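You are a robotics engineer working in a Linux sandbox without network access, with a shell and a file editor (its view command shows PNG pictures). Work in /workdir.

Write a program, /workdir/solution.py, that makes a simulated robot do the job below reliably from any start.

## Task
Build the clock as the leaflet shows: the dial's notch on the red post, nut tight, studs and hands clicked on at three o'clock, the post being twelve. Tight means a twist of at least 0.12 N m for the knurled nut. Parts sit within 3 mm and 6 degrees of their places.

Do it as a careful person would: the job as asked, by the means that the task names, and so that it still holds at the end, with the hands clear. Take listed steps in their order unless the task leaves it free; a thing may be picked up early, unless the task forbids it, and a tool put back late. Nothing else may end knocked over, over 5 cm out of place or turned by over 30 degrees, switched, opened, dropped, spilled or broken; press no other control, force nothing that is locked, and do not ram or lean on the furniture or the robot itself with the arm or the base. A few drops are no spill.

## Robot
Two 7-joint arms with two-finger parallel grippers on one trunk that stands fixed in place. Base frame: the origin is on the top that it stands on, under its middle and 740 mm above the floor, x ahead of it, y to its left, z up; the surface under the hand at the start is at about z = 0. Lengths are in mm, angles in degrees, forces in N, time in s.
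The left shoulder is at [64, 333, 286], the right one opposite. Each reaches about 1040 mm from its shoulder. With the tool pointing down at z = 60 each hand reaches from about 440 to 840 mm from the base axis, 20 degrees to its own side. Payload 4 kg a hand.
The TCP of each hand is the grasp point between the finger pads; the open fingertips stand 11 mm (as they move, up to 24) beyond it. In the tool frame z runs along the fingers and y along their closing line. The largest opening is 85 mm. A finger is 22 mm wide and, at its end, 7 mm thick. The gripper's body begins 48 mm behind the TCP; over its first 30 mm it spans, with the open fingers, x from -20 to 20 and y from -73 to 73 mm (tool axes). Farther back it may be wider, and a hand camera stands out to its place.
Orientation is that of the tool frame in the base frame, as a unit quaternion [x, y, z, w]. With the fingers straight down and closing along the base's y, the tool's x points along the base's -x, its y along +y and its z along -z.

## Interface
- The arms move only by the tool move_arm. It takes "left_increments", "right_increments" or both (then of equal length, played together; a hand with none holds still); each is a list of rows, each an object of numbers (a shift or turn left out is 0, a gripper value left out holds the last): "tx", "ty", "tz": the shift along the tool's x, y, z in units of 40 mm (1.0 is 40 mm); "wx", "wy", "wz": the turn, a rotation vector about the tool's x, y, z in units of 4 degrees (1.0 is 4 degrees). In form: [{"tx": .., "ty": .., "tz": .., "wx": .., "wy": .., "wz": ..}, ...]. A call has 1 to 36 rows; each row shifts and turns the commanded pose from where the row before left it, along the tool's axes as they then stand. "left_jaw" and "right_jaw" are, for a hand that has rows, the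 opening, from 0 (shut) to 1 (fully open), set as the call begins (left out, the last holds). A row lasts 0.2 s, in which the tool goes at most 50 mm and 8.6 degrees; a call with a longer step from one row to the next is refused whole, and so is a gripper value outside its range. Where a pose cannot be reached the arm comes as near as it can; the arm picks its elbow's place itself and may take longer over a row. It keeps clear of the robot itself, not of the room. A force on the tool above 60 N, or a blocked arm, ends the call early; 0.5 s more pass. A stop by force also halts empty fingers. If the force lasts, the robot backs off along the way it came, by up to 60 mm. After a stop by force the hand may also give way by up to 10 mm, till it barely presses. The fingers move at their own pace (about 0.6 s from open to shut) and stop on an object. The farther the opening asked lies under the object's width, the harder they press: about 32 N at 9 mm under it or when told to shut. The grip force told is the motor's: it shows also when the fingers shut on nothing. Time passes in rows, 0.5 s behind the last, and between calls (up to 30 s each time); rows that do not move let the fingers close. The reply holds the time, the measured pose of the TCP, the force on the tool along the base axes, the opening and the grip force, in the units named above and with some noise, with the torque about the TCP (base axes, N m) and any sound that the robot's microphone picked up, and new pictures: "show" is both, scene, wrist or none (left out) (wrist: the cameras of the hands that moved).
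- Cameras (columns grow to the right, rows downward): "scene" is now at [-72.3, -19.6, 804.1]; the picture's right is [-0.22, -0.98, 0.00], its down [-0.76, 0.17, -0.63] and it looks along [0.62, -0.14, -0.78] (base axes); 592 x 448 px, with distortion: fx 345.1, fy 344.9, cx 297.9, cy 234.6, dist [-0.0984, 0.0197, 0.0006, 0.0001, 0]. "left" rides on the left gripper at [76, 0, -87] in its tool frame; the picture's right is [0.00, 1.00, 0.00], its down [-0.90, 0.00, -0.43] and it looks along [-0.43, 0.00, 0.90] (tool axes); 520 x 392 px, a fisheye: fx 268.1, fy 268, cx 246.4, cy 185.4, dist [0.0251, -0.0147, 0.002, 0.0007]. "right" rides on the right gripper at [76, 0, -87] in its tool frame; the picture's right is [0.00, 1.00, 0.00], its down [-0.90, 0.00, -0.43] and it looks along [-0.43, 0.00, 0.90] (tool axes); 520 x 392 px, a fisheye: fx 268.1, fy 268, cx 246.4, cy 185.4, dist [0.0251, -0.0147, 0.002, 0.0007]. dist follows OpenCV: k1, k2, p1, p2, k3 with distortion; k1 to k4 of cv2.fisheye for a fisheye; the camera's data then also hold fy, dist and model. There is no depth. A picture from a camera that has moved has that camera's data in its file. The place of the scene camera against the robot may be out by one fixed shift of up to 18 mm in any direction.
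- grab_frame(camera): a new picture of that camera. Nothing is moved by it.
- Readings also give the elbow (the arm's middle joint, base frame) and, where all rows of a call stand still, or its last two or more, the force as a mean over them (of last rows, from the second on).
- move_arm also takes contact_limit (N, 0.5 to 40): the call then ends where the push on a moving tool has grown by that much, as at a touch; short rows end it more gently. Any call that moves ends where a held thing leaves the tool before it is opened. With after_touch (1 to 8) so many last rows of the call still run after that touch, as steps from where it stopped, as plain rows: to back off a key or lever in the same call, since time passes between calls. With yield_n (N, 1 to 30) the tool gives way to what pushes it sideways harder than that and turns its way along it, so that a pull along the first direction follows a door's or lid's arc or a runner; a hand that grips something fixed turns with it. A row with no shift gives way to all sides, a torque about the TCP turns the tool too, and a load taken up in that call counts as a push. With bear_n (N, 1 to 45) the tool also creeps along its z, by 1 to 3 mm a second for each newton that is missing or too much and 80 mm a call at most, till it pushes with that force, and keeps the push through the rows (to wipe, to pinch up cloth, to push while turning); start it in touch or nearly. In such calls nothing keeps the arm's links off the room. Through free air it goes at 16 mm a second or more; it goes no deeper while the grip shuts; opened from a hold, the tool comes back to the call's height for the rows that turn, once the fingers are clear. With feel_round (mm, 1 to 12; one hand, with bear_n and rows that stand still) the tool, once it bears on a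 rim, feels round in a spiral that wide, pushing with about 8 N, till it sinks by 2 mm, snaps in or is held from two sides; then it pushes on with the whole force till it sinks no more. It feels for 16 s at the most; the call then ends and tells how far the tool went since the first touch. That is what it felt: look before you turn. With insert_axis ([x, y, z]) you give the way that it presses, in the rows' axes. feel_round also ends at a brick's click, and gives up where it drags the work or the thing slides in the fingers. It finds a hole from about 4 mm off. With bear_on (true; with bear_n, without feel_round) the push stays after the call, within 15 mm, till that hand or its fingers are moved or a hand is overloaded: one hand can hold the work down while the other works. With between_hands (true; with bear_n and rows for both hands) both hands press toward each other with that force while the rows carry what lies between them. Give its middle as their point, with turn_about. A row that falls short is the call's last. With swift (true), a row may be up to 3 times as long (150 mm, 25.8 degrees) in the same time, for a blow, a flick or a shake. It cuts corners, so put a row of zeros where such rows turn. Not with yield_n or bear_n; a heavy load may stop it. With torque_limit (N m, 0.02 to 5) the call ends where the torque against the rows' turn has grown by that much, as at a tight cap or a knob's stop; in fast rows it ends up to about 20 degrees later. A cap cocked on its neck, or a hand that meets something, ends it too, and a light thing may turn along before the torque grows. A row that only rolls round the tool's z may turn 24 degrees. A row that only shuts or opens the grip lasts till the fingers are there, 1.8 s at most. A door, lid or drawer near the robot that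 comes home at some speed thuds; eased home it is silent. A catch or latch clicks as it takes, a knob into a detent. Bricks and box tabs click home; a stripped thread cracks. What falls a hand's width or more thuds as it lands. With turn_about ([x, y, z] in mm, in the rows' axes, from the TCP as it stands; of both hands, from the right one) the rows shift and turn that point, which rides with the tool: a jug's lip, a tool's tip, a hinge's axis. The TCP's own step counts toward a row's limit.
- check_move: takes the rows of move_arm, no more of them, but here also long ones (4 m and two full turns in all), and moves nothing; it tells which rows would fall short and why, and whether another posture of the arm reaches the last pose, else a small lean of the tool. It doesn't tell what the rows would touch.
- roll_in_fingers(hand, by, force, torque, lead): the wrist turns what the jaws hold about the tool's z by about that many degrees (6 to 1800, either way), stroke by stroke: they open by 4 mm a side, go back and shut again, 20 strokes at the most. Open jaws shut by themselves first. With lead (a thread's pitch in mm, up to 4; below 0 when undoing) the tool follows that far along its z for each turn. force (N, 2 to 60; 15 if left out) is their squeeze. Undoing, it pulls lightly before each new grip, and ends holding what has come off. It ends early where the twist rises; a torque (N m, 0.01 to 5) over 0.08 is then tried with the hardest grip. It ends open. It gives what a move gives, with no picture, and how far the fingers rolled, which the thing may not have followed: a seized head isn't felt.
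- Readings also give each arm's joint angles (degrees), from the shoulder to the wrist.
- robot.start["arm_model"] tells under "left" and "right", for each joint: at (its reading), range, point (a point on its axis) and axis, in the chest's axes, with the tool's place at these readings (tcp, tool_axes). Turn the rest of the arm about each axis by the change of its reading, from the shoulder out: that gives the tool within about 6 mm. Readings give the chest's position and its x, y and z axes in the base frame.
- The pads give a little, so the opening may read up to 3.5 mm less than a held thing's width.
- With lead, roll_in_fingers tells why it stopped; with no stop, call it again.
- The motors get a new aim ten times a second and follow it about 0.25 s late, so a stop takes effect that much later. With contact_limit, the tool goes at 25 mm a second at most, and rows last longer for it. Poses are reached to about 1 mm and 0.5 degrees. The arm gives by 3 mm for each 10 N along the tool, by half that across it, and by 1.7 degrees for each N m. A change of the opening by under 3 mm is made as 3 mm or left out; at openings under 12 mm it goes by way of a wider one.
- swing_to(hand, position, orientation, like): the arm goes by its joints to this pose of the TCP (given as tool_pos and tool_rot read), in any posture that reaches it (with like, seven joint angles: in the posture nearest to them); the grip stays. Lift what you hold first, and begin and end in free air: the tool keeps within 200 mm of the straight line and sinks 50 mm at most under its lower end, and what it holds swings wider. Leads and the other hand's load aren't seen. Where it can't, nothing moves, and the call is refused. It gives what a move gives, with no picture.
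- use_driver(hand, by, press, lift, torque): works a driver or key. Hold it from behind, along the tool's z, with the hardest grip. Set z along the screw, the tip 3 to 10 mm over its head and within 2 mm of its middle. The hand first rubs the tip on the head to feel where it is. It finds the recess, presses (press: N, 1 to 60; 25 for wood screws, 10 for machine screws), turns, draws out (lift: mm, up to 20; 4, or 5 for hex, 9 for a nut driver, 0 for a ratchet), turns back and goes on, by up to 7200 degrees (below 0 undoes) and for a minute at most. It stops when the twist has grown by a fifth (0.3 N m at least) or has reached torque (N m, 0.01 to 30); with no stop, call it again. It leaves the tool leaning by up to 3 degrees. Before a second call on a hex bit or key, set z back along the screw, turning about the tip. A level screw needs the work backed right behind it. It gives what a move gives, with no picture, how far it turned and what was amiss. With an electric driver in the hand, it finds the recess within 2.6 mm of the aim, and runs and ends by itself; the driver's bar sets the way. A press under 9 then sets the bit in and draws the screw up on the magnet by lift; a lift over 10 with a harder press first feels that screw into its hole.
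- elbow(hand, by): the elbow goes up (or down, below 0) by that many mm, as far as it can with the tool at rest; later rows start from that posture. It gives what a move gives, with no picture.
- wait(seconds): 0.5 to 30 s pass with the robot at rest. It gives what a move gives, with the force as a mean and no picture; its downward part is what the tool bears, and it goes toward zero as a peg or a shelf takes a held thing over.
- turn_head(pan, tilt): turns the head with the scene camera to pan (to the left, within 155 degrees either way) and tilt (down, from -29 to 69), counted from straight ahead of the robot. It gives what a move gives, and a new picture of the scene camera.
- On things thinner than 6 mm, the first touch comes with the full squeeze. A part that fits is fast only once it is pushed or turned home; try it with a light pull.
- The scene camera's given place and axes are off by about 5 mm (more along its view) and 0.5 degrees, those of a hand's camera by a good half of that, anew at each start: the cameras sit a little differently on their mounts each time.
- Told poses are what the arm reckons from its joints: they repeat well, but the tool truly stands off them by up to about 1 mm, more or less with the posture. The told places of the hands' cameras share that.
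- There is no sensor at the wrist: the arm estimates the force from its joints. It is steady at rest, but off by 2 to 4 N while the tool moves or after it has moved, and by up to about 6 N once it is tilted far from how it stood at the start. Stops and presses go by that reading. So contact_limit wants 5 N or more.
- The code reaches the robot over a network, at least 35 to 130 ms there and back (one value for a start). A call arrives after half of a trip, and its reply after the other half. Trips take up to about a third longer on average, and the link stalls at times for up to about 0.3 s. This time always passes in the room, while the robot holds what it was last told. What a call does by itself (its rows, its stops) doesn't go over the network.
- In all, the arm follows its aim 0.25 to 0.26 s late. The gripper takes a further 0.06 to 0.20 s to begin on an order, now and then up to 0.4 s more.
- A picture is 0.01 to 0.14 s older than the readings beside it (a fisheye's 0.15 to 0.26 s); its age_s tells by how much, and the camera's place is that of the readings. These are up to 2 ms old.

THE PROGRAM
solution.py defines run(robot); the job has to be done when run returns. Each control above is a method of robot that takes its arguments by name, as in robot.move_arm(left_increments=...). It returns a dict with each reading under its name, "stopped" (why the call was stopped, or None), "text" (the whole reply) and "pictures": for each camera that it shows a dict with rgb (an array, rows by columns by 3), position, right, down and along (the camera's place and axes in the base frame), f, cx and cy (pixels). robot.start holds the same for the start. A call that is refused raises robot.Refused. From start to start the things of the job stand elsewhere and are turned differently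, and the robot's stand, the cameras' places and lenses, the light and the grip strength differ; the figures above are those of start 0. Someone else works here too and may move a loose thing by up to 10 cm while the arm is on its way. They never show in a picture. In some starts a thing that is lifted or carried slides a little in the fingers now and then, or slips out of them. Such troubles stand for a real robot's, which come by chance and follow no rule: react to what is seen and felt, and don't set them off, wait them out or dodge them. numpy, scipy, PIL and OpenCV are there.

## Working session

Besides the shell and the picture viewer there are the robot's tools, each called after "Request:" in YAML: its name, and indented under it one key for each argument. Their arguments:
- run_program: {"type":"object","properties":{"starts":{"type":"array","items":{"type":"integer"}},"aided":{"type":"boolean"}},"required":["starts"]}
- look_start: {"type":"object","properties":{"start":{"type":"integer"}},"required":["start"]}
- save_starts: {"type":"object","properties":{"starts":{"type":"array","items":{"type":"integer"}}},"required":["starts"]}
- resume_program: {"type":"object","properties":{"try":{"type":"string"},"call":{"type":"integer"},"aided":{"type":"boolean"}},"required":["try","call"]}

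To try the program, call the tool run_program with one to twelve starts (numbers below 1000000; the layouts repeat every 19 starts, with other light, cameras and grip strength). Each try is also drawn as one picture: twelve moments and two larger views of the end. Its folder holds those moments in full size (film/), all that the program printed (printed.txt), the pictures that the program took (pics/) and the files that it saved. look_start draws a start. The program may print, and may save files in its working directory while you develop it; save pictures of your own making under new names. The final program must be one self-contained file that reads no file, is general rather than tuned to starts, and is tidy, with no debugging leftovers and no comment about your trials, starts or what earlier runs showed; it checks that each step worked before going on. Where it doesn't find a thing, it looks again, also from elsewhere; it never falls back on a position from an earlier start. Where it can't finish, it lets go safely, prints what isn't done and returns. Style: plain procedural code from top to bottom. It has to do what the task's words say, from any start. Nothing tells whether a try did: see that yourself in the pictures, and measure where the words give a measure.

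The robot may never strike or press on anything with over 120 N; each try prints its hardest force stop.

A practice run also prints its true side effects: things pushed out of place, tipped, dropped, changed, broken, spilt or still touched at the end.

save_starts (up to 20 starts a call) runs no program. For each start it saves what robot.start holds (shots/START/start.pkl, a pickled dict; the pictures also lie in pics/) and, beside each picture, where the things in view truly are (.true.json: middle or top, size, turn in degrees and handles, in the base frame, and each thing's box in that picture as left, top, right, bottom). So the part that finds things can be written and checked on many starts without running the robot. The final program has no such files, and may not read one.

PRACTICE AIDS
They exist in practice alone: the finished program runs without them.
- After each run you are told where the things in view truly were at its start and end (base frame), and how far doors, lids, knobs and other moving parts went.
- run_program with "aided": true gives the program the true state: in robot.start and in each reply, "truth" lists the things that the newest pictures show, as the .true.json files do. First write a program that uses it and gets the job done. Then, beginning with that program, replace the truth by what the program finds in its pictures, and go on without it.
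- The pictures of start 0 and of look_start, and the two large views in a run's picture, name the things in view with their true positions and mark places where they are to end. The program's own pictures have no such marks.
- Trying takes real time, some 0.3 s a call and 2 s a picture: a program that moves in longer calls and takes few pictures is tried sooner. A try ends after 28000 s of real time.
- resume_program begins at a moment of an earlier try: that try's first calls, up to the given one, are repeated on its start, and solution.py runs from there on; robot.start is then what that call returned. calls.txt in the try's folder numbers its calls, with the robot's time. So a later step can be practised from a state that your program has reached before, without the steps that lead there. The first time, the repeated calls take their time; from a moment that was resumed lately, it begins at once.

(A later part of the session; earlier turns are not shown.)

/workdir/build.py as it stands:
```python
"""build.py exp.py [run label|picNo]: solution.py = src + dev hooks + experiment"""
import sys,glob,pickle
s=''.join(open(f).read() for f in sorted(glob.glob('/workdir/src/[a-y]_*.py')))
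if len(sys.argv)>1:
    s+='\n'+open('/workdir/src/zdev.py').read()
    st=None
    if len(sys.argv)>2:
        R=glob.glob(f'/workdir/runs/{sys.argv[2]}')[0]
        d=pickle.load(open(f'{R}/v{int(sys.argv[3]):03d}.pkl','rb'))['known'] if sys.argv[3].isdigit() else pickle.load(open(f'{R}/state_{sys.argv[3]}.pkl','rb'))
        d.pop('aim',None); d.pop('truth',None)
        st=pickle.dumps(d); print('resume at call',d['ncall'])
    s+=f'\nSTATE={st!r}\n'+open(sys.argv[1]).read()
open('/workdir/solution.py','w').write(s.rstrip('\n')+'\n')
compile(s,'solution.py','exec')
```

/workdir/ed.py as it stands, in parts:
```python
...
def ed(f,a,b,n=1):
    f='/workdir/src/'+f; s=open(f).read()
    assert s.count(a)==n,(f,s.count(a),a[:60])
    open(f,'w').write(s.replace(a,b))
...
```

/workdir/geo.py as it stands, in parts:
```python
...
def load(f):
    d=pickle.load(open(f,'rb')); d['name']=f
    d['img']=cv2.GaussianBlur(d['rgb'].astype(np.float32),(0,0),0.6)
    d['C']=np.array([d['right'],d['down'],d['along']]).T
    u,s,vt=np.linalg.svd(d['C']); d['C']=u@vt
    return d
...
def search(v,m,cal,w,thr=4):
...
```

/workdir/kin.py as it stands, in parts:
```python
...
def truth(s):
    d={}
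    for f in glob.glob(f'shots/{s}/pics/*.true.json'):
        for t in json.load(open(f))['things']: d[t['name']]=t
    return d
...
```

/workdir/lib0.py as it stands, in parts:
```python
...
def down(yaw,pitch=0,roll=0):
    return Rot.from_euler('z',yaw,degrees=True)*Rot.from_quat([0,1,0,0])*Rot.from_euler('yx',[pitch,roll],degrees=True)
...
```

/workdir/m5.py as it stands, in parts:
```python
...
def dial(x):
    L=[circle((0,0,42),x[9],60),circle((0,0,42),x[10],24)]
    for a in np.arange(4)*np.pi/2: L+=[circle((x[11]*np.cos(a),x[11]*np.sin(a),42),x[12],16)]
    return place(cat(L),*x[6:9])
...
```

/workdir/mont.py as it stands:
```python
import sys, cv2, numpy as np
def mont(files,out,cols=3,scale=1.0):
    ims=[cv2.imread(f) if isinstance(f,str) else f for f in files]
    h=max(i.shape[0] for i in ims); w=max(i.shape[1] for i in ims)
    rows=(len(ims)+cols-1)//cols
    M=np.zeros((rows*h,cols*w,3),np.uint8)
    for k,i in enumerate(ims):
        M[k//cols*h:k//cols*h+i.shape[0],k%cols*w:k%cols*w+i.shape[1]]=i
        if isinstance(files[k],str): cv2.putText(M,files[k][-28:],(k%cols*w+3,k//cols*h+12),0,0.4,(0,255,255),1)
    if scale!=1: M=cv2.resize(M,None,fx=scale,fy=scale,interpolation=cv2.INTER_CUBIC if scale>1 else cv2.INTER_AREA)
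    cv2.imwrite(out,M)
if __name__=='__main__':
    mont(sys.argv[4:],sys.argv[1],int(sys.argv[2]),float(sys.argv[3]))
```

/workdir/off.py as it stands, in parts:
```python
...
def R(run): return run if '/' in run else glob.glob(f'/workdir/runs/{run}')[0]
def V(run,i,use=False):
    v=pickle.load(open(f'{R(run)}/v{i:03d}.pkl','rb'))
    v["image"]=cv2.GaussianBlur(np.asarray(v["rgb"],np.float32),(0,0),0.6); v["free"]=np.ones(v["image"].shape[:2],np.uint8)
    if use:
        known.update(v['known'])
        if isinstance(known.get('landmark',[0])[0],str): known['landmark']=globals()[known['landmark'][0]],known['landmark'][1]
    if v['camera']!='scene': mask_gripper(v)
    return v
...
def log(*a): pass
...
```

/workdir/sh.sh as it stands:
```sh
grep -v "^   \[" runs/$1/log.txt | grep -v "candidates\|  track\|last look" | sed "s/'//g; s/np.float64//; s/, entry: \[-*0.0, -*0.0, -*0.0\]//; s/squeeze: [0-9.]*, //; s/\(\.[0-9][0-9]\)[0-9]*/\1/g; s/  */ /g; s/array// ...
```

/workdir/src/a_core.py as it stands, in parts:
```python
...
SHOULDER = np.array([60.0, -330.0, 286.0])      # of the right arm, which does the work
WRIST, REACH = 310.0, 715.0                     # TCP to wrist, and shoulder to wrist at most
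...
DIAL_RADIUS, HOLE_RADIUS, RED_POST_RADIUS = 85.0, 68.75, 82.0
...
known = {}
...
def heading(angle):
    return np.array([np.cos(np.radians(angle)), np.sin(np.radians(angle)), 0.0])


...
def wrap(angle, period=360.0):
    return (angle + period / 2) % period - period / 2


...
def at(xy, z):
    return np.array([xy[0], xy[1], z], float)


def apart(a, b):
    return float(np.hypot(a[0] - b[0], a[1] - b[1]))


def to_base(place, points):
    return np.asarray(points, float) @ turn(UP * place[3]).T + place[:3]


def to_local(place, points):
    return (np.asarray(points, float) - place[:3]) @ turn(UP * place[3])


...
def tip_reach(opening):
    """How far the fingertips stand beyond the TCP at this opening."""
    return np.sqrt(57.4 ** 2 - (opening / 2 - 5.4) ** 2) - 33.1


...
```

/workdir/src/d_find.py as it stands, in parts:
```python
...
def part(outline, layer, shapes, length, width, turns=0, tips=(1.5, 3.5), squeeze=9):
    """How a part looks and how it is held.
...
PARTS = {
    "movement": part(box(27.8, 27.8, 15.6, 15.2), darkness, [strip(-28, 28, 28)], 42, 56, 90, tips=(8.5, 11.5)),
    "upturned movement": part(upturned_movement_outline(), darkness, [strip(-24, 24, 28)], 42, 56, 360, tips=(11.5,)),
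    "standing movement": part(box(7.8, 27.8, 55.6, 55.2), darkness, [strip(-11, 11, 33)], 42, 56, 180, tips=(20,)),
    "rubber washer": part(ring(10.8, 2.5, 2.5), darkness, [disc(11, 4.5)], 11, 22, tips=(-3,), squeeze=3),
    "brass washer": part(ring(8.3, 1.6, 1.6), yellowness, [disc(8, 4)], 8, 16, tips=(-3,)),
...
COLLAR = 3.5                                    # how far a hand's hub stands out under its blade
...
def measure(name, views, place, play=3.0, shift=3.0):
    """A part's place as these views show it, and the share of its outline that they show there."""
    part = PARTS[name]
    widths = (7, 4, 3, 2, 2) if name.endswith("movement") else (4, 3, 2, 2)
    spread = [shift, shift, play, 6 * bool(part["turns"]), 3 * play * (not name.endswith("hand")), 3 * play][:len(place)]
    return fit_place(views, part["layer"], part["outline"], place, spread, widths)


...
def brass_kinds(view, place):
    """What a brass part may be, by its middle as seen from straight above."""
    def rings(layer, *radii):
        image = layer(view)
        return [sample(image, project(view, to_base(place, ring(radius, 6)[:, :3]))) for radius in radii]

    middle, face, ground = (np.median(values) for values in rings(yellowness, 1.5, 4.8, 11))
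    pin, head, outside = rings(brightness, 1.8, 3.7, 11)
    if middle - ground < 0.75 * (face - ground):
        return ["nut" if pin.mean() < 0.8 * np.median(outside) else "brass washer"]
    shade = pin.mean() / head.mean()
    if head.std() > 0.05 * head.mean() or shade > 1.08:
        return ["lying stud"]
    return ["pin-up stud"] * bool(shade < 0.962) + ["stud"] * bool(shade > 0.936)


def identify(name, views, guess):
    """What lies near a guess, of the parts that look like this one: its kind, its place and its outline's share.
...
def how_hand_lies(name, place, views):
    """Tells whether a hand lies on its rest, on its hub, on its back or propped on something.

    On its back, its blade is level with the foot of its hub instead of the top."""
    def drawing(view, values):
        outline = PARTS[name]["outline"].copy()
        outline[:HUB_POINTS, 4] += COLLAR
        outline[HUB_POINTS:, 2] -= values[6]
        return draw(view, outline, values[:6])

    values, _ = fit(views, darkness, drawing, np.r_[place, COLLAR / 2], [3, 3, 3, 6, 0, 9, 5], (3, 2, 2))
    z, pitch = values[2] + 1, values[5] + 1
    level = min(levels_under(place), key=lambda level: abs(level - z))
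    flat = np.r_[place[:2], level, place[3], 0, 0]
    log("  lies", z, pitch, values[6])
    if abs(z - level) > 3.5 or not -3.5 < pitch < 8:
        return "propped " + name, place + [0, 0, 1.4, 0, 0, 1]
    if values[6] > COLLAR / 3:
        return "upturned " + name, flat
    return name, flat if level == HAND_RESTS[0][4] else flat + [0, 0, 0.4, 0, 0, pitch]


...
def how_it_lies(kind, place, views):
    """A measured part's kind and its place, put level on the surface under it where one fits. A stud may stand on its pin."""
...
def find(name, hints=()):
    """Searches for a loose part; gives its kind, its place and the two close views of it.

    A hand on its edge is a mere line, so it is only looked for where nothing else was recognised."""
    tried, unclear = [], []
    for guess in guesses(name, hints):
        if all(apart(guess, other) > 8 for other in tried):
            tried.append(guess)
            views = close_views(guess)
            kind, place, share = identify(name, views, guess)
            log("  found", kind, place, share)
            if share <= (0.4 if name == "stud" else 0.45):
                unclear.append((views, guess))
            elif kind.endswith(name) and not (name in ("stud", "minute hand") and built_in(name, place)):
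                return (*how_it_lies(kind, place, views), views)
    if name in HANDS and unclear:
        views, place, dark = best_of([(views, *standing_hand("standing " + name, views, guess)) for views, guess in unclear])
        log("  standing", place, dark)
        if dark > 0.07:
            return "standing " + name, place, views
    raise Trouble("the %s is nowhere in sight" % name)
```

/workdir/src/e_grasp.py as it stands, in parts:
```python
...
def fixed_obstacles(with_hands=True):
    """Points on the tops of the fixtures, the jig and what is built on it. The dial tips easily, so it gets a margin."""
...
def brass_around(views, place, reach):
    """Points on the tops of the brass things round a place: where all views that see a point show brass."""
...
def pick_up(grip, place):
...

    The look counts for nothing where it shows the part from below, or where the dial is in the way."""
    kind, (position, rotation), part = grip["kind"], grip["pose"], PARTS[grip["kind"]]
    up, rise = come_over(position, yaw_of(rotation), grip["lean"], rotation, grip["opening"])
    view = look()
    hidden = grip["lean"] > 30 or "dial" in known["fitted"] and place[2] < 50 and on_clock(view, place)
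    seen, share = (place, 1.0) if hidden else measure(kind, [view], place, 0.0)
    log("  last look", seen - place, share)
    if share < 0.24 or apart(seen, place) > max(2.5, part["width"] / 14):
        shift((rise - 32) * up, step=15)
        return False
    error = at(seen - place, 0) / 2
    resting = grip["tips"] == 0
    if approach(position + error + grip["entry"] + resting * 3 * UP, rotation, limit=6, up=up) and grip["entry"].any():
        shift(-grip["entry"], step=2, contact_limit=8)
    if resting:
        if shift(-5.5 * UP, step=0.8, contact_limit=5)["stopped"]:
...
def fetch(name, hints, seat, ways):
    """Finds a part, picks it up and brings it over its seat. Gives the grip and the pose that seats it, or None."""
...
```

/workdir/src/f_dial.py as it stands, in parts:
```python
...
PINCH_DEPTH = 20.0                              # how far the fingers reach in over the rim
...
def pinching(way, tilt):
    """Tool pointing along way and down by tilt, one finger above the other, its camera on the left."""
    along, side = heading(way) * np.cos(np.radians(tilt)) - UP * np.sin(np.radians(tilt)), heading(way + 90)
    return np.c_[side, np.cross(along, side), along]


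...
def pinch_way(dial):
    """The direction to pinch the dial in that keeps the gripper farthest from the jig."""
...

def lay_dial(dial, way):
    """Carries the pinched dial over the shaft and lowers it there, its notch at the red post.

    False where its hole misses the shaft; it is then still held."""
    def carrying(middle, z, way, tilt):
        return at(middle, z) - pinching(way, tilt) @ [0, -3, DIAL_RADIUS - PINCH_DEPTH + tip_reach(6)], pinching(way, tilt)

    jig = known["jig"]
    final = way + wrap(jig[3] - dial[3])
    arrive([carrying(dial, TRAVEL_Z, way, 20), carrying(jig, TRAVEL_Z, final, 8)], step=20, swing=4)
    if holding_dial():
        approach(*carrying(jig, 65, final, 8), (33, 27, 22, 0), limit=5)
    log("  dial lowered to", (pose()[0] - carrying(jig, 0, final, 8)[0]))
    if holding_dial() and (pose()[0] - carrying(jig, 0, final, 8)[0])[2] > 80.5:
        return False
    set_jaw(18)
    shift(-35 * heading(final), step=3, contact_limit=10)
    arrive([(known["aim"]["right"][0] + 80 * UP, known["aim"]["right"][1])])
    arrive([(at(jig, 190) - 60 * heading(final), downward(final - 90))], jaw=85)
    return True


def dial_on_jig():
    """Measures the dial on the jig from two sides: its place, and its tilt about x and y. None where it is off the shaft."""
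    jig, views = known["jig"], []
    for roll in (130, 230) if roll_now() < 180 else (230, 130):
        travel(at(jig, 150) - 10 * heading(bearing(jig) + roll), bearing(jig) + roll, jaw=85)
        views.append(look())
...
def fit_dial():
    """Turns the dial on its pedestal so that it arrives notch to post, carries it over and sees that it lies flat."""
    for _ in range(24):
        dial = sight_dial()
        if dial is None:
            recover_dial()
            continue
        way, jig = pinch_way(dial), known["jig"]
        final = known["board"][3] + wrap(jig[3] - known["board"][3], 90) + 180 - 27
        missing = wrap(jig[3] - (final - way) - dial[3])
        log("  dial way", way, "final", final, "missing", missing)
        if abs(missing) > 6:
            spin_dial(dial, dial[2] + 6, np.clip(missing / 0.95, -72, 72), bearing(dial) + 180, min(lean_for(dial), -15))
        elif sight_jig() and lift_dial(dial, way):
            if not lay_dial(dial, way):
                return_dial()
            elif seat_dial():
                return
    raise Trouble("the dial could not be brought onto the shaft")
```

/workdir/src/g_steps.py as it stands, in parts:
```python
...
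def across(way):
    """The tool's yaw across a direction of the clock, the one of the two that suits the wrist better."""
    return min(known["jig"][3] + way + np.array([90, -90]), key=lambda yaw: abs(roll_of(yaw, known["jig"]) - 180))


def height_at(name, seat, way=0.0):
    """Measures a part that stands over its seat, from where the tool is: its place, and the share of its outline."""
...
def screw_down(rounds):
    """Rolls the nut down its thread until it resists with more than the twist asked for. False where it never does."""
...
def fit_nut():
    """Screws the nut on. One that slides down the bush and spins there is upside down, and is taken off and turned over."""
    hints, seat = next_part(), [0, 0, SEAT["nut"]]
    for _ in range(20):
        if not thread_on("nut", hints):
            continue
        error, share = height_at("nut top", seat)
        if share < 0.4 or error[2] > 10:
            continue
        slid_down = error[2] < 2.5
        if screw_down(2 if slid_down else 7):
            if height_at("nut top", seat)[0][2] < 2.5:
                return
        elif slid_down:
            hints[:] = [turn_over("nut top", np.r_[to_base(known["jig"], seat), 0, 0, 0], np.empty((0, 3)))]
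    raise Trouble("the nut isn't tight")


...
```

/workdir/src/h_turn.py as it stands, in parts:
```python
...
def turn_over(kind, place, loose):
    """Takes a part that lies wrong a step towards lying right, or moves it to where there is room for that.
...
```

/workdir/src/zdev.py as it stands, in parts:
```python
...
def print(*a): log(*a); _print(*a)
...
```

```bash
cd /workdir; cat > o9.py <<'EOF'
from off import *
import re,os
rows={}
for f in sorted(glob.glob('runs/*/log.txt')):
    t=open(f).read()
    b=re.search(r'^rack \[([^\]]*)\]',t,re.M); j=re.search(r'^jig \[([^\]]*)\]',t,re.M)
    if b and j:
        s=int(f.split('start')[1].split('/')[0].split('_')[0]); rows[s]=(np.array(j.group(1).split(),float),float(b.group(1).split()[3]))
for d in glob.glob('shots/*'):
    s=int(d.split('/')[1])
    if s in rows: continue
    for f in glob.glob(d+'/pics/*scene.true.json'):
        T=json.load(open(f)); T=T if isinstance(T,list) else T.get('things',T)
        try:
            J=[t for t in T if t['name']=='clock jig'][0]; B=[t for t in T if 'board' in t['name']][0]
        except Exception as e: continue
        c=J.get('centre') or J.get('middle'); y=J.get('yaw',J.get('turn'))+90
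        by=B.get('yaw',B.get('turn')); by=(by-46)%180+46
        rows[s]=(np.r_[np.array(c[:2])-6*heading(y)[:2],0,y],by)
out=[]
for s,(jig,b) in rows.items():
    post=b+wrap(jig[3]-b,90)+180
    def dist(way):
        R_=pinching(way,8); p=at(jig,65)-R_@[0,-3,DIAL_RADIUS-PINCH_DEPTH+tip_reach(6)]
        return np.linalg.norm(p-WRIST*R_[:,2]-SHOULDER)
    out.append((round(dist(post-27)),round(dist(post-33)),round(dist(post-19)),s,s%19,np.round(jig).tolist(),round(b),round(post)))
out.sort(reverse=True); print(len(out))
for o in out[:22]: print(o)
EOF
python o9.py; grep "^   \[12[1-6]\]" runs/087_start303/log.txt | cut -c1-170
```

```text
155
(717, 754, 667, 189, 18, [717.0, -327.0, 0.0, 38.0], 135, 308)
(716, 753, 666, 170, 18, [718.0, -327.0, 0.0, 39.0], 135, 309)
(716, 753, 665, 37, 18, [718.0, -327.0, 0.0, 39.0], 135, 309)
(715, 752, 665, 113, 18, [718.0, -327.0, 0.0, 39.0], 135, 309)
(715, 752, 665, 56, 18, [718.0, -327.0, 0.0, 39.0], 135, 309)
(715, 752, 664, 132, 18, [718.0, -326.0, 0.0, 39.0], 135, 309)
(715, 752, 664, 94, 18, [718.0, -327.0, 0.0, 39.0], 135, 309)
(715, 751, 664, 303, 18, [718.0, -327.0, 0.0, 39.0], 135, 309)
(714, 751, 664, 151, 18, [718.0, -328.0, 0.0, 39.0], 135, 309)
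(713, 750, 663, 18, 18, [716.0, -328.0, 0.0, 39.0], 135, 309)
(680, 714, 633, 193, 3, [621.0, -218.0, 0.0, 44.0], 134, 314)
(650, 688, 597, 33, 14, [723.0, -399.0, 0.0, 44.0], 135, 314)
(649, 688, 597, 71, 14, [722.0, -398.0, 0.0, 44.0], 135, 314)
(649, 688, 596, 128, 14, [723.0, -398.0, 0.0, 44.0], 135, 314)
(648, 687, 596, 166, 14, [722.0, -397.0, 0.0, 44.0], 135, 314)
(648, 687, 596, 14, 14, [722.0, -398.0, 0.0, 44.0], 135, 314)
(648, 686, 595, 52, 14, [723.0, -398.0, 0.0, 44.0], 135, 314)
(647, 686, 595, 90, 14, [722.0, -398.0, 0.0, 44.0], 135, 314)
(647, 686, 594, 185, 14, [722.0, -397.0, 0.0, 44.0], 135, 314)
(647, 686, 594, 109, 14, [723.0, -398.0, 0.0, 44.0], 135, 314)
(617, 656, 564, 216, 7, [712.0, -451.0, 0.0, 44.0], 134, 314)
(617, 656, 564, 102, 7, [712.0, -451.0, 0.0, 44.0], 134, 314)
   [121] t185 {right: 6} p[759.7, -495.6, 121.8] e[ 0.1 -0.2  0.5] F[0.1, -1.1, -2.9] g6.1/35.2  
   [122] t189 {right: 17} p[701.2, -241.5, 139.6] e[-0.4  0.2 -0.8] F[-0.2, -1.6, -1.1] g6.1/35.0  
   [123] t190 {right: 1} p[702.5, -242.6, 113.9] e[ 0.9 -0.9  0.5] F[0.0, -2.9, 0.5] g6.1/35.0  
   [124] t191 {right: 3, cl: 5} p[701.7, -241.6, 106.9] e[ 0.8 -0.5 -0.1] F[0.1, -2.8, -0.7] g6.1/34.8  
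   [125] t192 {right: 2, cl: 5} p[701.3, -242.5, 102.3] e[ 0.5 -1.4  0. ] F[0.5, -3.0, -0.7] g6.1/35.4  
   [126] t193 {right: 9, cl: 5} p[700.9, -241.4, 99.1] e[-0.  -0.6 18.8] F[0.5, -3.0, 0.2] g6.1/35.1 stopped in row 5 (right hand): the force on the tool changed by as mu
```

```bash
cd /workdir; sh sh.sh 087_start304 | sed -n '/mark dial/,$p' | head -16; grep -B7 -A1 "threaded to 9" runs/087_start304/log.txt | cut -c1-200 | head -24; echo ----309; sh sh.sh 087_start309 | sed -n '/DROP hour/,$p' | head -24;  grep "last look" runs/087_start309/log.txt | tail -8 | cut -c1-120
```

```text
== mark dial call 118
 found nut [ 521.96 -193.29 5.83 0. ] 0.78
 found brass washer [462.84 -33.41 14.4 0. ] 0.69
 grasp ({lean: 0, yaw: 314.2, offset: [-5.0, 0.0, 21.2], tips: -3, room: 3, opening: 26}, (-45.77))
DROP brass washer mid (([109., -53., 7.]), [565.0, -193.0, 7.0], 180)
 found brass washer [ 563.82 -193.44 4.08 0. ] 0.92
 grasp ({lean: -61, yaw: 134.2, offset: [-11.9, 0.0, 22.6], tips: 0, room: 3.0, opening: 26}, (-225.77))
 found brass washer [ 562.17 -194.46 5.18 0. ] 1.0
 grasp ({lean: -61, yaw: 464.2, offset: [-11.9, -0.0, 22.6], tips: 0, room: 3.0, opening: 26}, (-255.77))
 drag [-6.47 24.15 0. ] 17.25 90.10 0 110
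 found brass washer [ 557.8 -176.95 5.02 0. ] 0.96
 grasp ({lean: -61, yaw: 134.2, offset: [-11.9, 0.0, 22.6], tips: 0, room: 3.0, opening: 26}, (-225.77))
 in hand brass washer [-1.12 0. ] 1.0 true -0.36
 threaded to 94.09 [ 0.48 0.16 33.1 ]
 pressed to [ 0.63 0.64 -0.6 ] [-1.5 0.6 10.2] False
 pressed to [-0.27 0.34 -0.59] [-1.3 1.1 8.2] False
   [181] t302 {right: 9} p[548.2, -166.3, 124.7] e[ 0.1  0.5 -0.3] F[-0.3, -0.3, 0.6] g16.1/18.5  
   [182] pic 45 right ['carry_aside', 'bring_over']
  in hand brass washer [-1.12  0.  ] 1.0 true -0.3696748735339955
   [183] t304 {right: 7} p[587.8, -311.3, 124.6] e[ 0.  -0.9 -0.4] F[-0.1, 0.6, -0.2] g16.1/18.4  
   [184] pic 46 right ['bring_over', 'bring_over']
  track [-0.16  0.01  0.   -0.05] 1.0
   [185] t305 {right: 1} p[588.1, -310.0, 115.1] e[0.5 0.2 0.6] F[-1.2, 0.7, 0.3] g13.3/0.2 stopped in row 1 (right hand): the held thing left the tool; the commanded pose is now the measured one 
  threaded to 94.09748037011947 [ 0.48  0.16 33.1 ]
   [186] t306 {right: 3, right_jaw: 0.31} p[588.1, -310.1, 115.1] e[ 0.  -0.1  0. ] F[-1.2, 0.8, 0.6] g26.4/0.1  
----309
DROP hour hand mid (([172., 46., 8.]), [544.0, -327.0, 8.0], 5)
 found hour hand [ 538.48 -339.72 7.31 65.1 0. 1.61] 0.88
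 lies 8.66 2.09 0.37
 grasp ({lean: -12, yaw: 0.0, offset: [-0.7, 0.0, 27.7], tips: 1.2, room: -6.2, opening: 16.5}, (65.10))
 drag [38.97 22.5 0. ] 14.68 238.83 0 102.87
 found hour hand [ 574.17 -318.34 8.51 63.16 0. -1.66] 0.86
 lies 10.79 2.05 0.13
 grasp ({lean: 0, yaw: 180.0, offset: [0.0, 0.0, 25.5], tips: 1.2, room: 1.5, opening: 16.5}, (-116.84))
 found hour hand [ 577.32 -318.76 8.51 84.18 0. -4.73] 0.71
 lies 10.26 -3.22 0.79
 grasp ({lean: 0, yaw: 180.0, offset: [0.0, 0.0, 25.5], tips: 1.2, room: 0.5, opening: 19}, (-95.82))
 drag [17.68 17.68 0. ] 15.44 76.24 0 110
 found hour hand [ 594.89 -302.97 8.97 83.78 0. -5.96] 0.68
 lies 9.93 -4.16 0.02
 grasp ({lean: 0, yaw: 180.0, offset: [0.0, 0.0, 25.5], tips: 1.2, room: 3, opening: 22}, (-96.22))
 found hour hand [ 594.74 -303.37 7.07 83.71 0. -1.62] 0.78
 lies 8.31 -0.73 0.07
 grasp ({lean: 0, yaw: 180.0, offset: [0.0, 0.0, 25.5], tips: 1.2, room: 3, opening: 22}, (-96.28))
 drag [31.82 31.82 0. ] 15.72 77.85 0 110
 found hour hand [ 625.05 -274.14 9.6 82.56 0. -8.18] 0.67
 lies 10.21 -8.09 0.03
 grasp ({lean: 0, yaw: 180.0, offset: [0.0, 0.0, 25.5], tips: 1.2, room: 3, opening: 22}, (-97.43))
 found hour hand [ 624.97 -274.16 8.29 82.46 0. -8.15] 0.67
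 lies 9.21 -6.65 -0.10
  last look [ 0.87  0.07  0.   -0.14  0.    0.  ] 0.8222222222222222
  last look [0.15 1.87 0.   0.24 0.   0.  ] 0.9555555555555556
  last look [-0.16  2.67  0.    0.1   0.    0.  ] 0.7333333333333333
  last look [-0.39  3.52  0.    0.07  0.    0.  ] 0.8
  last look [-0.09  2.89  0.    0.08  0.    0.  ] 0.8888888888888888
  last look [0.06 3.29 0.   0.33 0.   0.  ] 0.8222222222222222
  last look [-0.24  4.46  0.   -0.16  0.    0.  ] 0.6888888888888889
  last look [0.57 4.22 0.   0.11 0.   0.  ] 0.6444444444444445
```

```bash
cd /workdir; cat > o9.py <<'EOF'
from off import *
import re
run='087_start309'
L=open(R(run)+'/log.txt').read().split('\n')
TT={int(l.split(':')[0][4:]):l for l in open(R(run)+'/truth.txt')}
pics=[];jobs=[]
for l in L:
    m=re.search(r'pic (\d+) right',l)
    if m: pics.append(int(m.group(1)))
    m=re.search(r'found hour hand \[([^\]]*)\] ([\d.]+)',l)
    if m: jobs.append((pics[-2],pics[-1],np.array(m.group(1).split(),float),float(m.group(2))))
for a,b,place,share in jobs[1:]:
    views=[V(run,a,True),V(run,b,True)]
    m=re.search(r'hour hand \[([^\]]*)\] y([-\d.]+) t(\d+)',TT[b]); c=np.array(m.group(1).split(','),float); y=float(m.group(2))
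    hub=c-14.5*heading(place[3])
    flat=np.r_[place[:2],6.4,place[3],0,4]
    f,s=measure('hour hand',views,flat,0.0)
    f1,s1=measure('hour hand',views[:1],flat,0.0)
    e=lambda p:to_local(np.r_[hub,place[3]],p[:3])[:2]
    print(a,'t',m.group(3),'free',e(place),np.round(place[[2,5]],1),round(share,2),'| flat',e(f),round(s,2),'| top',e(f1),round(s1,2))
EOF
python o9.py
```

```text
144 t 5 free [ 0.64 -0.35] [7.3 1.6] 0.89 | flat [ 0.4  -0.25] 0.83 | top [-0.35 -0.49] 1.0
147 t 4 free [ 0.42 -1.71] [ 8.5 -1.7] 0.87 | flat [-0.32 -1.62] 0.57 | top [-0.54 -1.92] 1.0
150 t 5 free [-0.25 -0.82] [ 8.5 -4.7] 0.71 | flat [-1.07 -0.82] 0.56 | top [-1.11 -1.11] 0.98
153 t 4 free [ 0.6 -1.4] [ 9. -6.] 0.69 | flat [-0.28 -1.36] 0.51 | top [-0.28 -1.65] 0.93
156 t 4 free [ 0.19 -1.32] [ 7.1 -1.6] 0.79 | flat [-0.1  -1.27] 0.79 | top [-0.55 -1.55] 0.98
159 t 4 free [ 0.36 -0.89] [ 9.6 -8.2] 0.68 | flat [-0.56 -0.85] 0.44 | top [-0.52 -1.11] 0.96
162 t 4 free [ 0.33 -0.84] [ 8.3 -8.2] 0.68 | flat [-0.53 -0.81] 0.5 | top [-0.48 -1.06] 1.0
165 t 5 free [-0.16 -0.66] [ 9.6 -5.4] 0.71 | flat [-1.01 -0.63] 0.51 | top [-1.   -0.93] 0.96
168 t 5 free [-0.12 -0.66] [ 9.6 -6.8] 0.69 | flat [-1.07 -0.65] 0.48 | top [-0.93 -0.9 ] 0.98
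171 t 5 free [-0.21 -0.82] [ 8.3 -7.9] 0.63 | flat [-0.9 -0.7] 0.42 | top [-0.98 -1.12] 1.0
174 t 5 free [-0.17 -0.98] [ 9.8 -8.8] 0.68 | flat [-1.13 -0.94] 0.46 | top [-0.99 -1.22] 1.0
177 t 5 free [ 0.1 -0.8] [ 10.3 -13.6] 0.62 | flat [-0.87 -0.82] 0.47 | top [-0.82 -0.98] 1.0
180 t 5 free [-0.03 -0.47] [ 9.3 -8.6] 0.62 | flat [-0.82 -0.48] 0.47 | top [-0.72 -0.71] 1.0
183 t 5 free [ 1.14 -0.99] [ 10.5 -14.4] 0.63 | flat [ 0.17 -0.99] 0.44 | top [ 0.22 -1.23] 1.0
186 t 5 free [ 0.86 -1.03] [  9.5 -14.1] 0.64 | flat [ 0.01 -0.97] 0.46 | top [ 0.   -1.12] 1.0
```

```bash
cd /workdir; python - <<'EOF'
import glob,re,numpy as np
first=[];last=[];ly=[]
for f in sorted(glob.glob('runs/0[5-9]*/log.txt')):
    t=open(f).read()
    h=[(float(m.group(1).split()[2]),float(m.group(2))) for m in re.finditer(r'height nut top \[([^\]]*)\] ([\d.]+)',t)]
    if h and 'mark nut' in t: last.append(round(h[-1][0],1)); first+= [round(h[-2][0],1)] if len(h)>1 else []
    for m in re.finditer(r'found lying nut \[([^\]]*)\] ([\d.]+)',t): ly.append((f[5:17],round(float(m.group(2)),2)))
print(sorted(last)); print(sorted(first)); print(ly)
EOF
```

```text
[-2.1, -1.0, -1.0, -0.6, -0.5, -0.5, -0.5, -0.4, -0.4, -0.3, -0.2, -0.2, -0.1, -0.1, -0.1, -0.0, 0.0, 0.1, 0.1, 0.1, 0.1, 0.2, 0.2, 0.3, 0.3, 0.4, 0.4, 0.4, 0.5, 0.5, 0.5, 0.5, 0.7, 0.7, 0.7, 0.8, 0.8, 0.8, 0.9, 0.9, 1.1, 1.1, 1.1, 1.2, 1.2, 1.2, 1.2, 1.5]
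[4.7, 5.2, 5.7, 6.0, 6.0, 6.0, 6.0, 6.1, 6.1, 6.2, 6.2, 6.2, 6.4, 6.4, 6.4, 6.5, 6.6, 6.6, 6.6, 6.6, 6.7, 6.7, 6.7, 6.7, 6.7, 6.7, 6.7, 6.7, 6.8, 6.8, 6.8, 6.8, 6.9, 6.9, 6.9, 7.0, 7.0, 7.1, 7.2, 7.2, 7.2, 7.2, 7.3, 7.3, 7.3, 7.5, 7.6, 7.8]
[('051_start124', 0.39), ('079_start5/l', 0.8), ('079_start5/l', 0.86), ('079_start5/l', 0.59), ('079_start5/l', 0.39), ('079_start6/l', 0.38), ('079_start6/l', 0.42), ('080_start6/l', 0.75), ('087_start312', 0.39), ('087_start312', 0.44), ('087_start312', 0.41), ('087_start312', 0.41), ('087_start312', 0.5), ('087_start312', 0.36), ('087_start312', 0.45), ('087_start312', 0.41), ('087_start312', 0.47), ('087_start312', 0.44), ('087_start312', 0.3), ('087_start312', 0.41), ('087_start312', 0.47), ('087_start312', 0.47), ('087_start312', 0.45), ('087_start312', 0.48), ('087_start312', 0.5), ('087_start312', 0.5), ('087_start312', 0.48), ('087_start312', 0.41), ('087_start312', 0.48), ('087_start312', 0.5), ('087_start312', 0.45), ('087_start312', 0.33), ('087_start312', 0.36), ('087_start312', 0.5), ('087_start312', 0.5), ('087_start312', 0.47), ('087_start312', 0.5), ('087_start312', 0.44), ('087_start312', 0.23), ('087_start312', 0.42), ('087_start312', 0.45)]
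```

```bash
cd /workdir; cp -r src src_bak088pre; cat > fix88.py <<'EOF'
from ed import *
ed('src/d_find.py','''    """What a brass part may be, by its middle as seen from straight above."""''',
 '''    """What a brass part may be, by its middle as seen from straight above.

    A nut's hole is darker than a washer's, but on the patterned dial it is the step at hand that tells them apart."""''')
ed('src/d_find.py','''        return ["nut" if pin.mean() < 0.8 * np.median(outside) else "brass washer"]''',
 '''        is_nut = "brass washer" in known["fitted"] if place[2] > 45 else pin.mean() < 0.8 * np.median(outside)
        return ["nut" if is_nut else "brass washer"]''')
ed('src/d_find.py','''    On its back, its blade is level with the foot of its hub instead of the top."""''',
 '''    On its back, its blade is level with the foot of its hub instead of the top. With no prop near, its tip is down."""''')
ed('src/d_find.py','''    log("  lies", z, pitch, values[6])
''','''    log("  lies", z, pitch, values[6])
    x, y, height = to_local(flat, np.vstack([fixed_obstacles(), brass_around(views, place, 80)])).T
    props = (height > 1) & (np.abs(y) < 12) & (x > -22) & (x < PARTS[name]["size"] + 6)
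    if abs(z - level) < 7 and not props.any():
        z, pitch = level, np.degrees(COLLAR / PARTS[name]["size"])
''')
ed('src/d_find.py','''            if share <= (0.4 if name == "stud" else 0.45):''','''            if share <= (0.4 if name == "stud" else 0.55 if kind == "lying nut" else 0.45):''')
ed('src/e_grasp.py','''max(2.5, part["width"] / 14)''','''max(2.5, part["size"] / 12)''')
ed('src/g_steps.py','''known["jig"]) - 180))
    fetched = fetch(name, hints, seat, ways)''','''known["jig"]) - 180)) + list(range(0, 360, 10))
    fetched = fetch(name, hints, seat, ways)''')
ed('src/g_steps.py','''        slid_down = error[2] < 2.5
        if screw_down(2 if slid_down else 7):
            if height_at("nut top", seat)[0][2] < 2.5:
                return
        elif slid_down:
            hints[:] = [turn_over("nut top", np.r_[to_base(known["jig"], seat), 0, 0, 0], np.empty((0, 3)))]
''','''        if not screw_down(2 if error[2] < 3.8 else 7):
            hints[:] = [turn_over("nut top", np.r_[to_base(known["jig"], seat), 0, 0, 0], np.empty((0, 3)))]
        elif height_at("nut top", seat)[0][2] < 3:
            return
''')
ed('src/f_dial.py','''def lay_dial(dial, way):
    """Carries the pinched dial over the shaft and lowers it there, its notch at the red post.

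    False where its hole misses the shaft; it is then still held."""
    def carrying(middle, z, way, tilt):
        return at(middle, z) - pinching(way, tilt) @ [0, -3, DIAL_RADIUS - PINCH_DEPTH + tip_reach(6)], pinching(way, tilt)

''','''def carrying(middle, z, way, tilt):
    """The tool's pose that holds the pinched dial with its middle here."""
    return at(middle, z) - pinching(way, tilt) @ [0, -3, DIAL_RADIUS - PINCH_DEPTH + tip_reach(6)], pinching(way, tilt)


def laying_way():
    """The direction for the tool to lay the dial in, between two posts and within the arm's reach, and its leeway."""
    def in_reach(way):
        position, rotation = carrying(jig, 65, way, 8)
        return np.linalg.norm(position - WRIST * rotation[:, 2] - SHOULDER) < REACH

    jig, board = known["jig"], known["board"]
    post = board[3] + wrap(jig[3] - board[3], 90) + 180
    first = next(filter(in_reach, post + np.arange(-33, -24)), post - 24)
    last = max(post - 21, first + 6)
    return (first + last) / 2, (last - first) / 2


def lay_dial(dial, way):
    """Carries the pinched dial over the shaft and lowers it there, its notch at the red post.

    False where its hole misses the shaft; it is then still held."""
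''')
ed('src/f_dial.py','''        way, jig = pinch_way(dial), known["jig"]
        final = known["board"][3] + wrap(jig[3] - known["board"][3], 90) + 180 - 27
        missing = wrap(jig[3] - (final - way) - dial[3])
''','''        way, (final, leeway) = pinch_way(dial), laying_way()
        missing = wrap(known["jig"][3] - (final - way) - dial[3])
''')
ed('src/f_dial.py','''        if abs(missing) > 6:''','''        if abs(missing) > leeway:''')
EOF
cat ed.py | head -20; python fix88.py; cat > o9.py <<'EOF'
from off import *
for run,a,g in (('087_start304',49,None),('087_start311',39,None),('087_start311',36,None)):
    views=[V(run,a,True),V(run,a+1,True)]
    import re
    TT={int(l.split(':')[0][4:]):l for l in open(R(run)+'/truth.txt')}
    c=np.array(re.search(r'brass washer \[([^\]]*)\]',TT[a]).group(1).split(','),float)
    k,p,s=identify('brass washer',views,np.r_[c[:2]+1,61,0]); print(c,k,p,s,how_it_lies(k,p,views))
run='087_start309'
L=open(R(run)+'/log.txt').read().split('\n'); pics=[];jobs=[]
for l in L:
    m=re.search(r'pic (\d+) right',l)
    if m: pics.append(int(m.group(1)))
    m=re.search(r'found hour hand \[([^\]]*)\] ([\d.]+)',l)
    if m: jobs.append((pics[-2],pics[-1],np.array(m.group(1).split(),float),float(m.group(2))))
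for a,b,place,share in jobs:
    views=[V(run,a,True),V(run,b,True)]
    print(a,*how_it_lies('hour hand',place,views))
V('087_start303',46,True); print(known['jig'],laying_way())
EOF
python o9.py
```

```text
"""ed(file, old, new): exact, unique replacement"""
def ed(f,a,b,n=1):
    f='/workdir/src/'+f; s=open(f).read()
    assert s.count(a)==n,(f,s.count(a),a[:60])
    open(f,'w').write(s.replace(a,b))
def edfun(f,name,new):
    import re
    f='/workdir/src/'+f; s=open(f).read()
    m=re.search(r'^def %s\(.*?(?=^\n\n\S|^\n\n\n|\Z)'%name,s,re.S|re.M); assert m,name
    open(f,'w').write(s[:m.start()]+new.strip('\n')+'\n'+s[m.end():])
def e(a,b,n=1):
    import glob
    fs=[f for f in sorted(glob.glob('/workdir/src/[a-y]_*.py')) if a in open(f).read()]
    if len(fs)!=1 or open(fs[0]).read().count(a)!=n: print('FAILED',len(fs),a[:70]); return
    s=open(fs[0]).read(); open(fs[0],'w').write(s.replace(a,b))
def line(start,new):
    """replace the one line that starts (after indentation) with start; new is indented alike"""
    import glob
    hits=[(f,i) for f in sorted(glob.glob('/workdir/src/[a-y]_*.py')) for i,l in enumerate(open(f).read().split('\n')) if l.lstrip().startswith(start)]
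    if len(hits)!=1: print('FAILED',len(hits),start[:70]); return
[ 587. -361.   62.] nut [ 585.95 -360.02   55.44    0.  ] 0.5535714285714286 ('nut', array([ 585.95, -360.02,   56.24,    0.  ,    0.  ,    0.  ]))
[ 689. -447.   62.] nut [ 688.15 -447.35   55.64    0.  ] 0.5178571428571429 ('nut', array([ 688.15, -447.35,   56.44,    0.  ,    0.  ,    0.  ]))
[ 688. -383.   62.] brass washer [ 686.38 -383.63   59.44    0.    -19.06  -14.59] 0.7142857142857143 ('propped brass washer', array([ 686.38, -383.63,   59.44,    0.  ,  -19.06,  -14.59]))
139 hour hand [ 523.01 -325.36   18.    134.13    0.      0.  ]
144 hour hand [ 538.48 -339.72    6.4    65.1     0.      2.09]
147 propped hour hand [ 574.17 -318.34    9.91   63.16    0.     -0.66]
150 propped hour hand [ 577.32 -318.76    9.91   84.18    0.     -3.73]
153 propped hour hand [ 594.89 -302.97   10.37   83.78    0.     -4.96]
156 hour hand [ 594.74 -303.37    6.4    83.71    0.     -0.74]
159 propped hour hand [ 625.05 -274.14   11.     82.56    0.     -7.18]
162 propped hour hand [ 624.97 -274.16    9.69   82.46    0.     -7.15]
165 propped hour hand [ 648.53 -267.6    11.     81.66    0.     -4.4 ]
168 propped hour hand [ 648.52 -267.56   11.04   81.62    0.     -5.82]
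171 propped hour hand [ 672.12 -266.61    9.68   79.49    0.     -6.9 ]
174 propped hour hand [ 672.31 -266.6    11.17   79.59    0.     -7.83]
177 propped hour hand [ 697.14 -265.3    11.7    79.41    0.    -12.62]
180 propped hour hand [ 696.77 -265.37   10.66   79.33    0.     -7.55]
183 propped hour hand [ 720.1  -264.26   11.93   77.6     0.    -13.36]
186 propped hour hand [ 720.14 -264.55   10.92   77.88    0.    -13.06]Traceback (most recent call last):
  File "/workdir/fix88.py", line 2, in <module>
    ed('src/d_find.py','''    """What a brass part may be, by its middle as seen from straight above."""''',
    ~~^^^^^^^^^^^^^^^^^^^^^^^^^^^^^^^^^^^^^^^^^^^^^^^^^^^^^^^^^^^^^^^^^^^^^^^^^^^^^^^^^^^^^^^^^^^^^^^^^^^^^^
     '''    """What a brass part may be, by its middle as seen from straight above.
     ^^^^^^^^^^^^^^^^^^^^^^^^^^^^^^^^^^^^^^^^^^^^^^^^^^^^^^^^^^^^^^^^^^^^^^^^^^^^^^
    
    
        A nut's hole is darker than a washer's, but on the patterned dial it is the step at hand that tells them apart."""''')
        ^^^^^^^^^^^^^^^^^^^^^^^^^^^^^^^^^^^^^^^^^^^^^^^^^^^^^^^^^^^^^^^^^^^^^^^^^^^^^^^^^^^^^^^^^^^^^^^^^^^^^^^^^^^^^^^^^^^^^^
  File "/workdir/ed.py", line 3, in ed
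    f='/workdir/src/'+f; s=open(f).read()
                           ~~~~^^^
FileNotFoundError: [Errno 2] No such file or directory: '/workdir/src/src/d_find.py'
Traceback (most recent call last):
  File "/workdir/o9.py", line 18, in <module>
    V('087_start303',46,True); print(known['jig'],laying_way())
                                                  ^^^^^^^^^^
NameError: name 'laying_way' is not defined
```

```bash
cd /workdir; sed -i "s#ed('src/#ed('#" fix88.py; python fix88.py; python o9.py
```

```text
[ 587. -361.   62.] brass washer [ 585.91 -360.22   60.68    0.  ] 0.7142857142857143 ('brass washer', array([ 585.91, -360.22,   61.  ,    0.  ,    0.  ,    0.  ]))
[ 689. -447.   62.] brass washer [ 688.1  -447.36   61.31    0.  ] 0.7678571428571429 ('brass washer', array([ 688.1 , -447.36,   61.  ,    0.  ,    0.  ,    0.  ]))
[ 688. -383.   62.] brass washer [ 686.38 -383.63   59.44    0.    -19.06  -14.59] 0.7142857142857143 ('propped brass washer', array([ 686.38, -383.63,   59.44,    0.  ,  -19.06,  -14.59]))
139 hour hand [ 523.01 -325.36   18.    134.13    0.      0.  ]
144 hour hand [ 538.48 -339.72    6.4    65.1     0.      2.09]
147 hour hand [ 574.17 -318.34    6.4    63.16    0.      4.41]
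150 hour hand [ 577.32 -318.76    6.4    84.18    0.      4.41]
153 hour hand [ 594.89 -302.97    6.4    83.78    0.      4.41]
156 hour hand [ 594.74 -303.37    6.4    83.71    0.      4.41]
159 hour hand [ 625.05 -274.14    6.4    82.56    0.      4.41]
162 hour hand [ 624.97 -274.16    6.4    82.46    0.      4.41]
165 hour hand [ 648.53 -267.6     6.4    81.66    0.      4.41]
168 hour hand [ 648.52 -267.56    6.4    81.62    0.      4.41]
171 hour hand [ 672.12 -266.61    6.4    79.49    0.      4.41]
174 hour hand [ 672.31 -266.6     6.4    79.59    0.      4.41]
177 hour hand [ 697.14 -265.3     6.4    79.41    0.      4.41]
180 hour hand [ 696.77 -265.37    6.4    79.33    0.      4.41]
183 hour hand [ 720.1  -264.26    6.4    77.6     0.      4.41]
186 hour hand [ 720.14 -264.55    6.4    77.88    0.      4.41]
[ 718.4  -327.53    0.     39.04] (np.float64(285.0390488089106), np.float64(3.0))
```

```bash
cd /workdir; for s in 303 304 309 311 312; do echo $s $(grep "^DROP" runs/087_start$s/log.txt | cut -d'(' -f1); done; sed 's/^    import traceback/    first = list(DROPS)[:2]; keep = first[0] if first[0] == "brass washer" else "nut" if first[1] == "nut" else "hour hand"\n    for k in list(DROPS):\n        if k != keep: del DROPS[k]\n    log("plan", DROPS)\n    import traceback/' drop2.py > drop3.py; python build.py drop3.py; python -m py_compile solution.py
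```

```text
303 DROP brass washer mid
304 DROP brass washer mid
309 DROP movement mid DROP stud low DROP hour hand mid
311 DROP brass washer dial
312 DROP movement mid DROP nut dial
```

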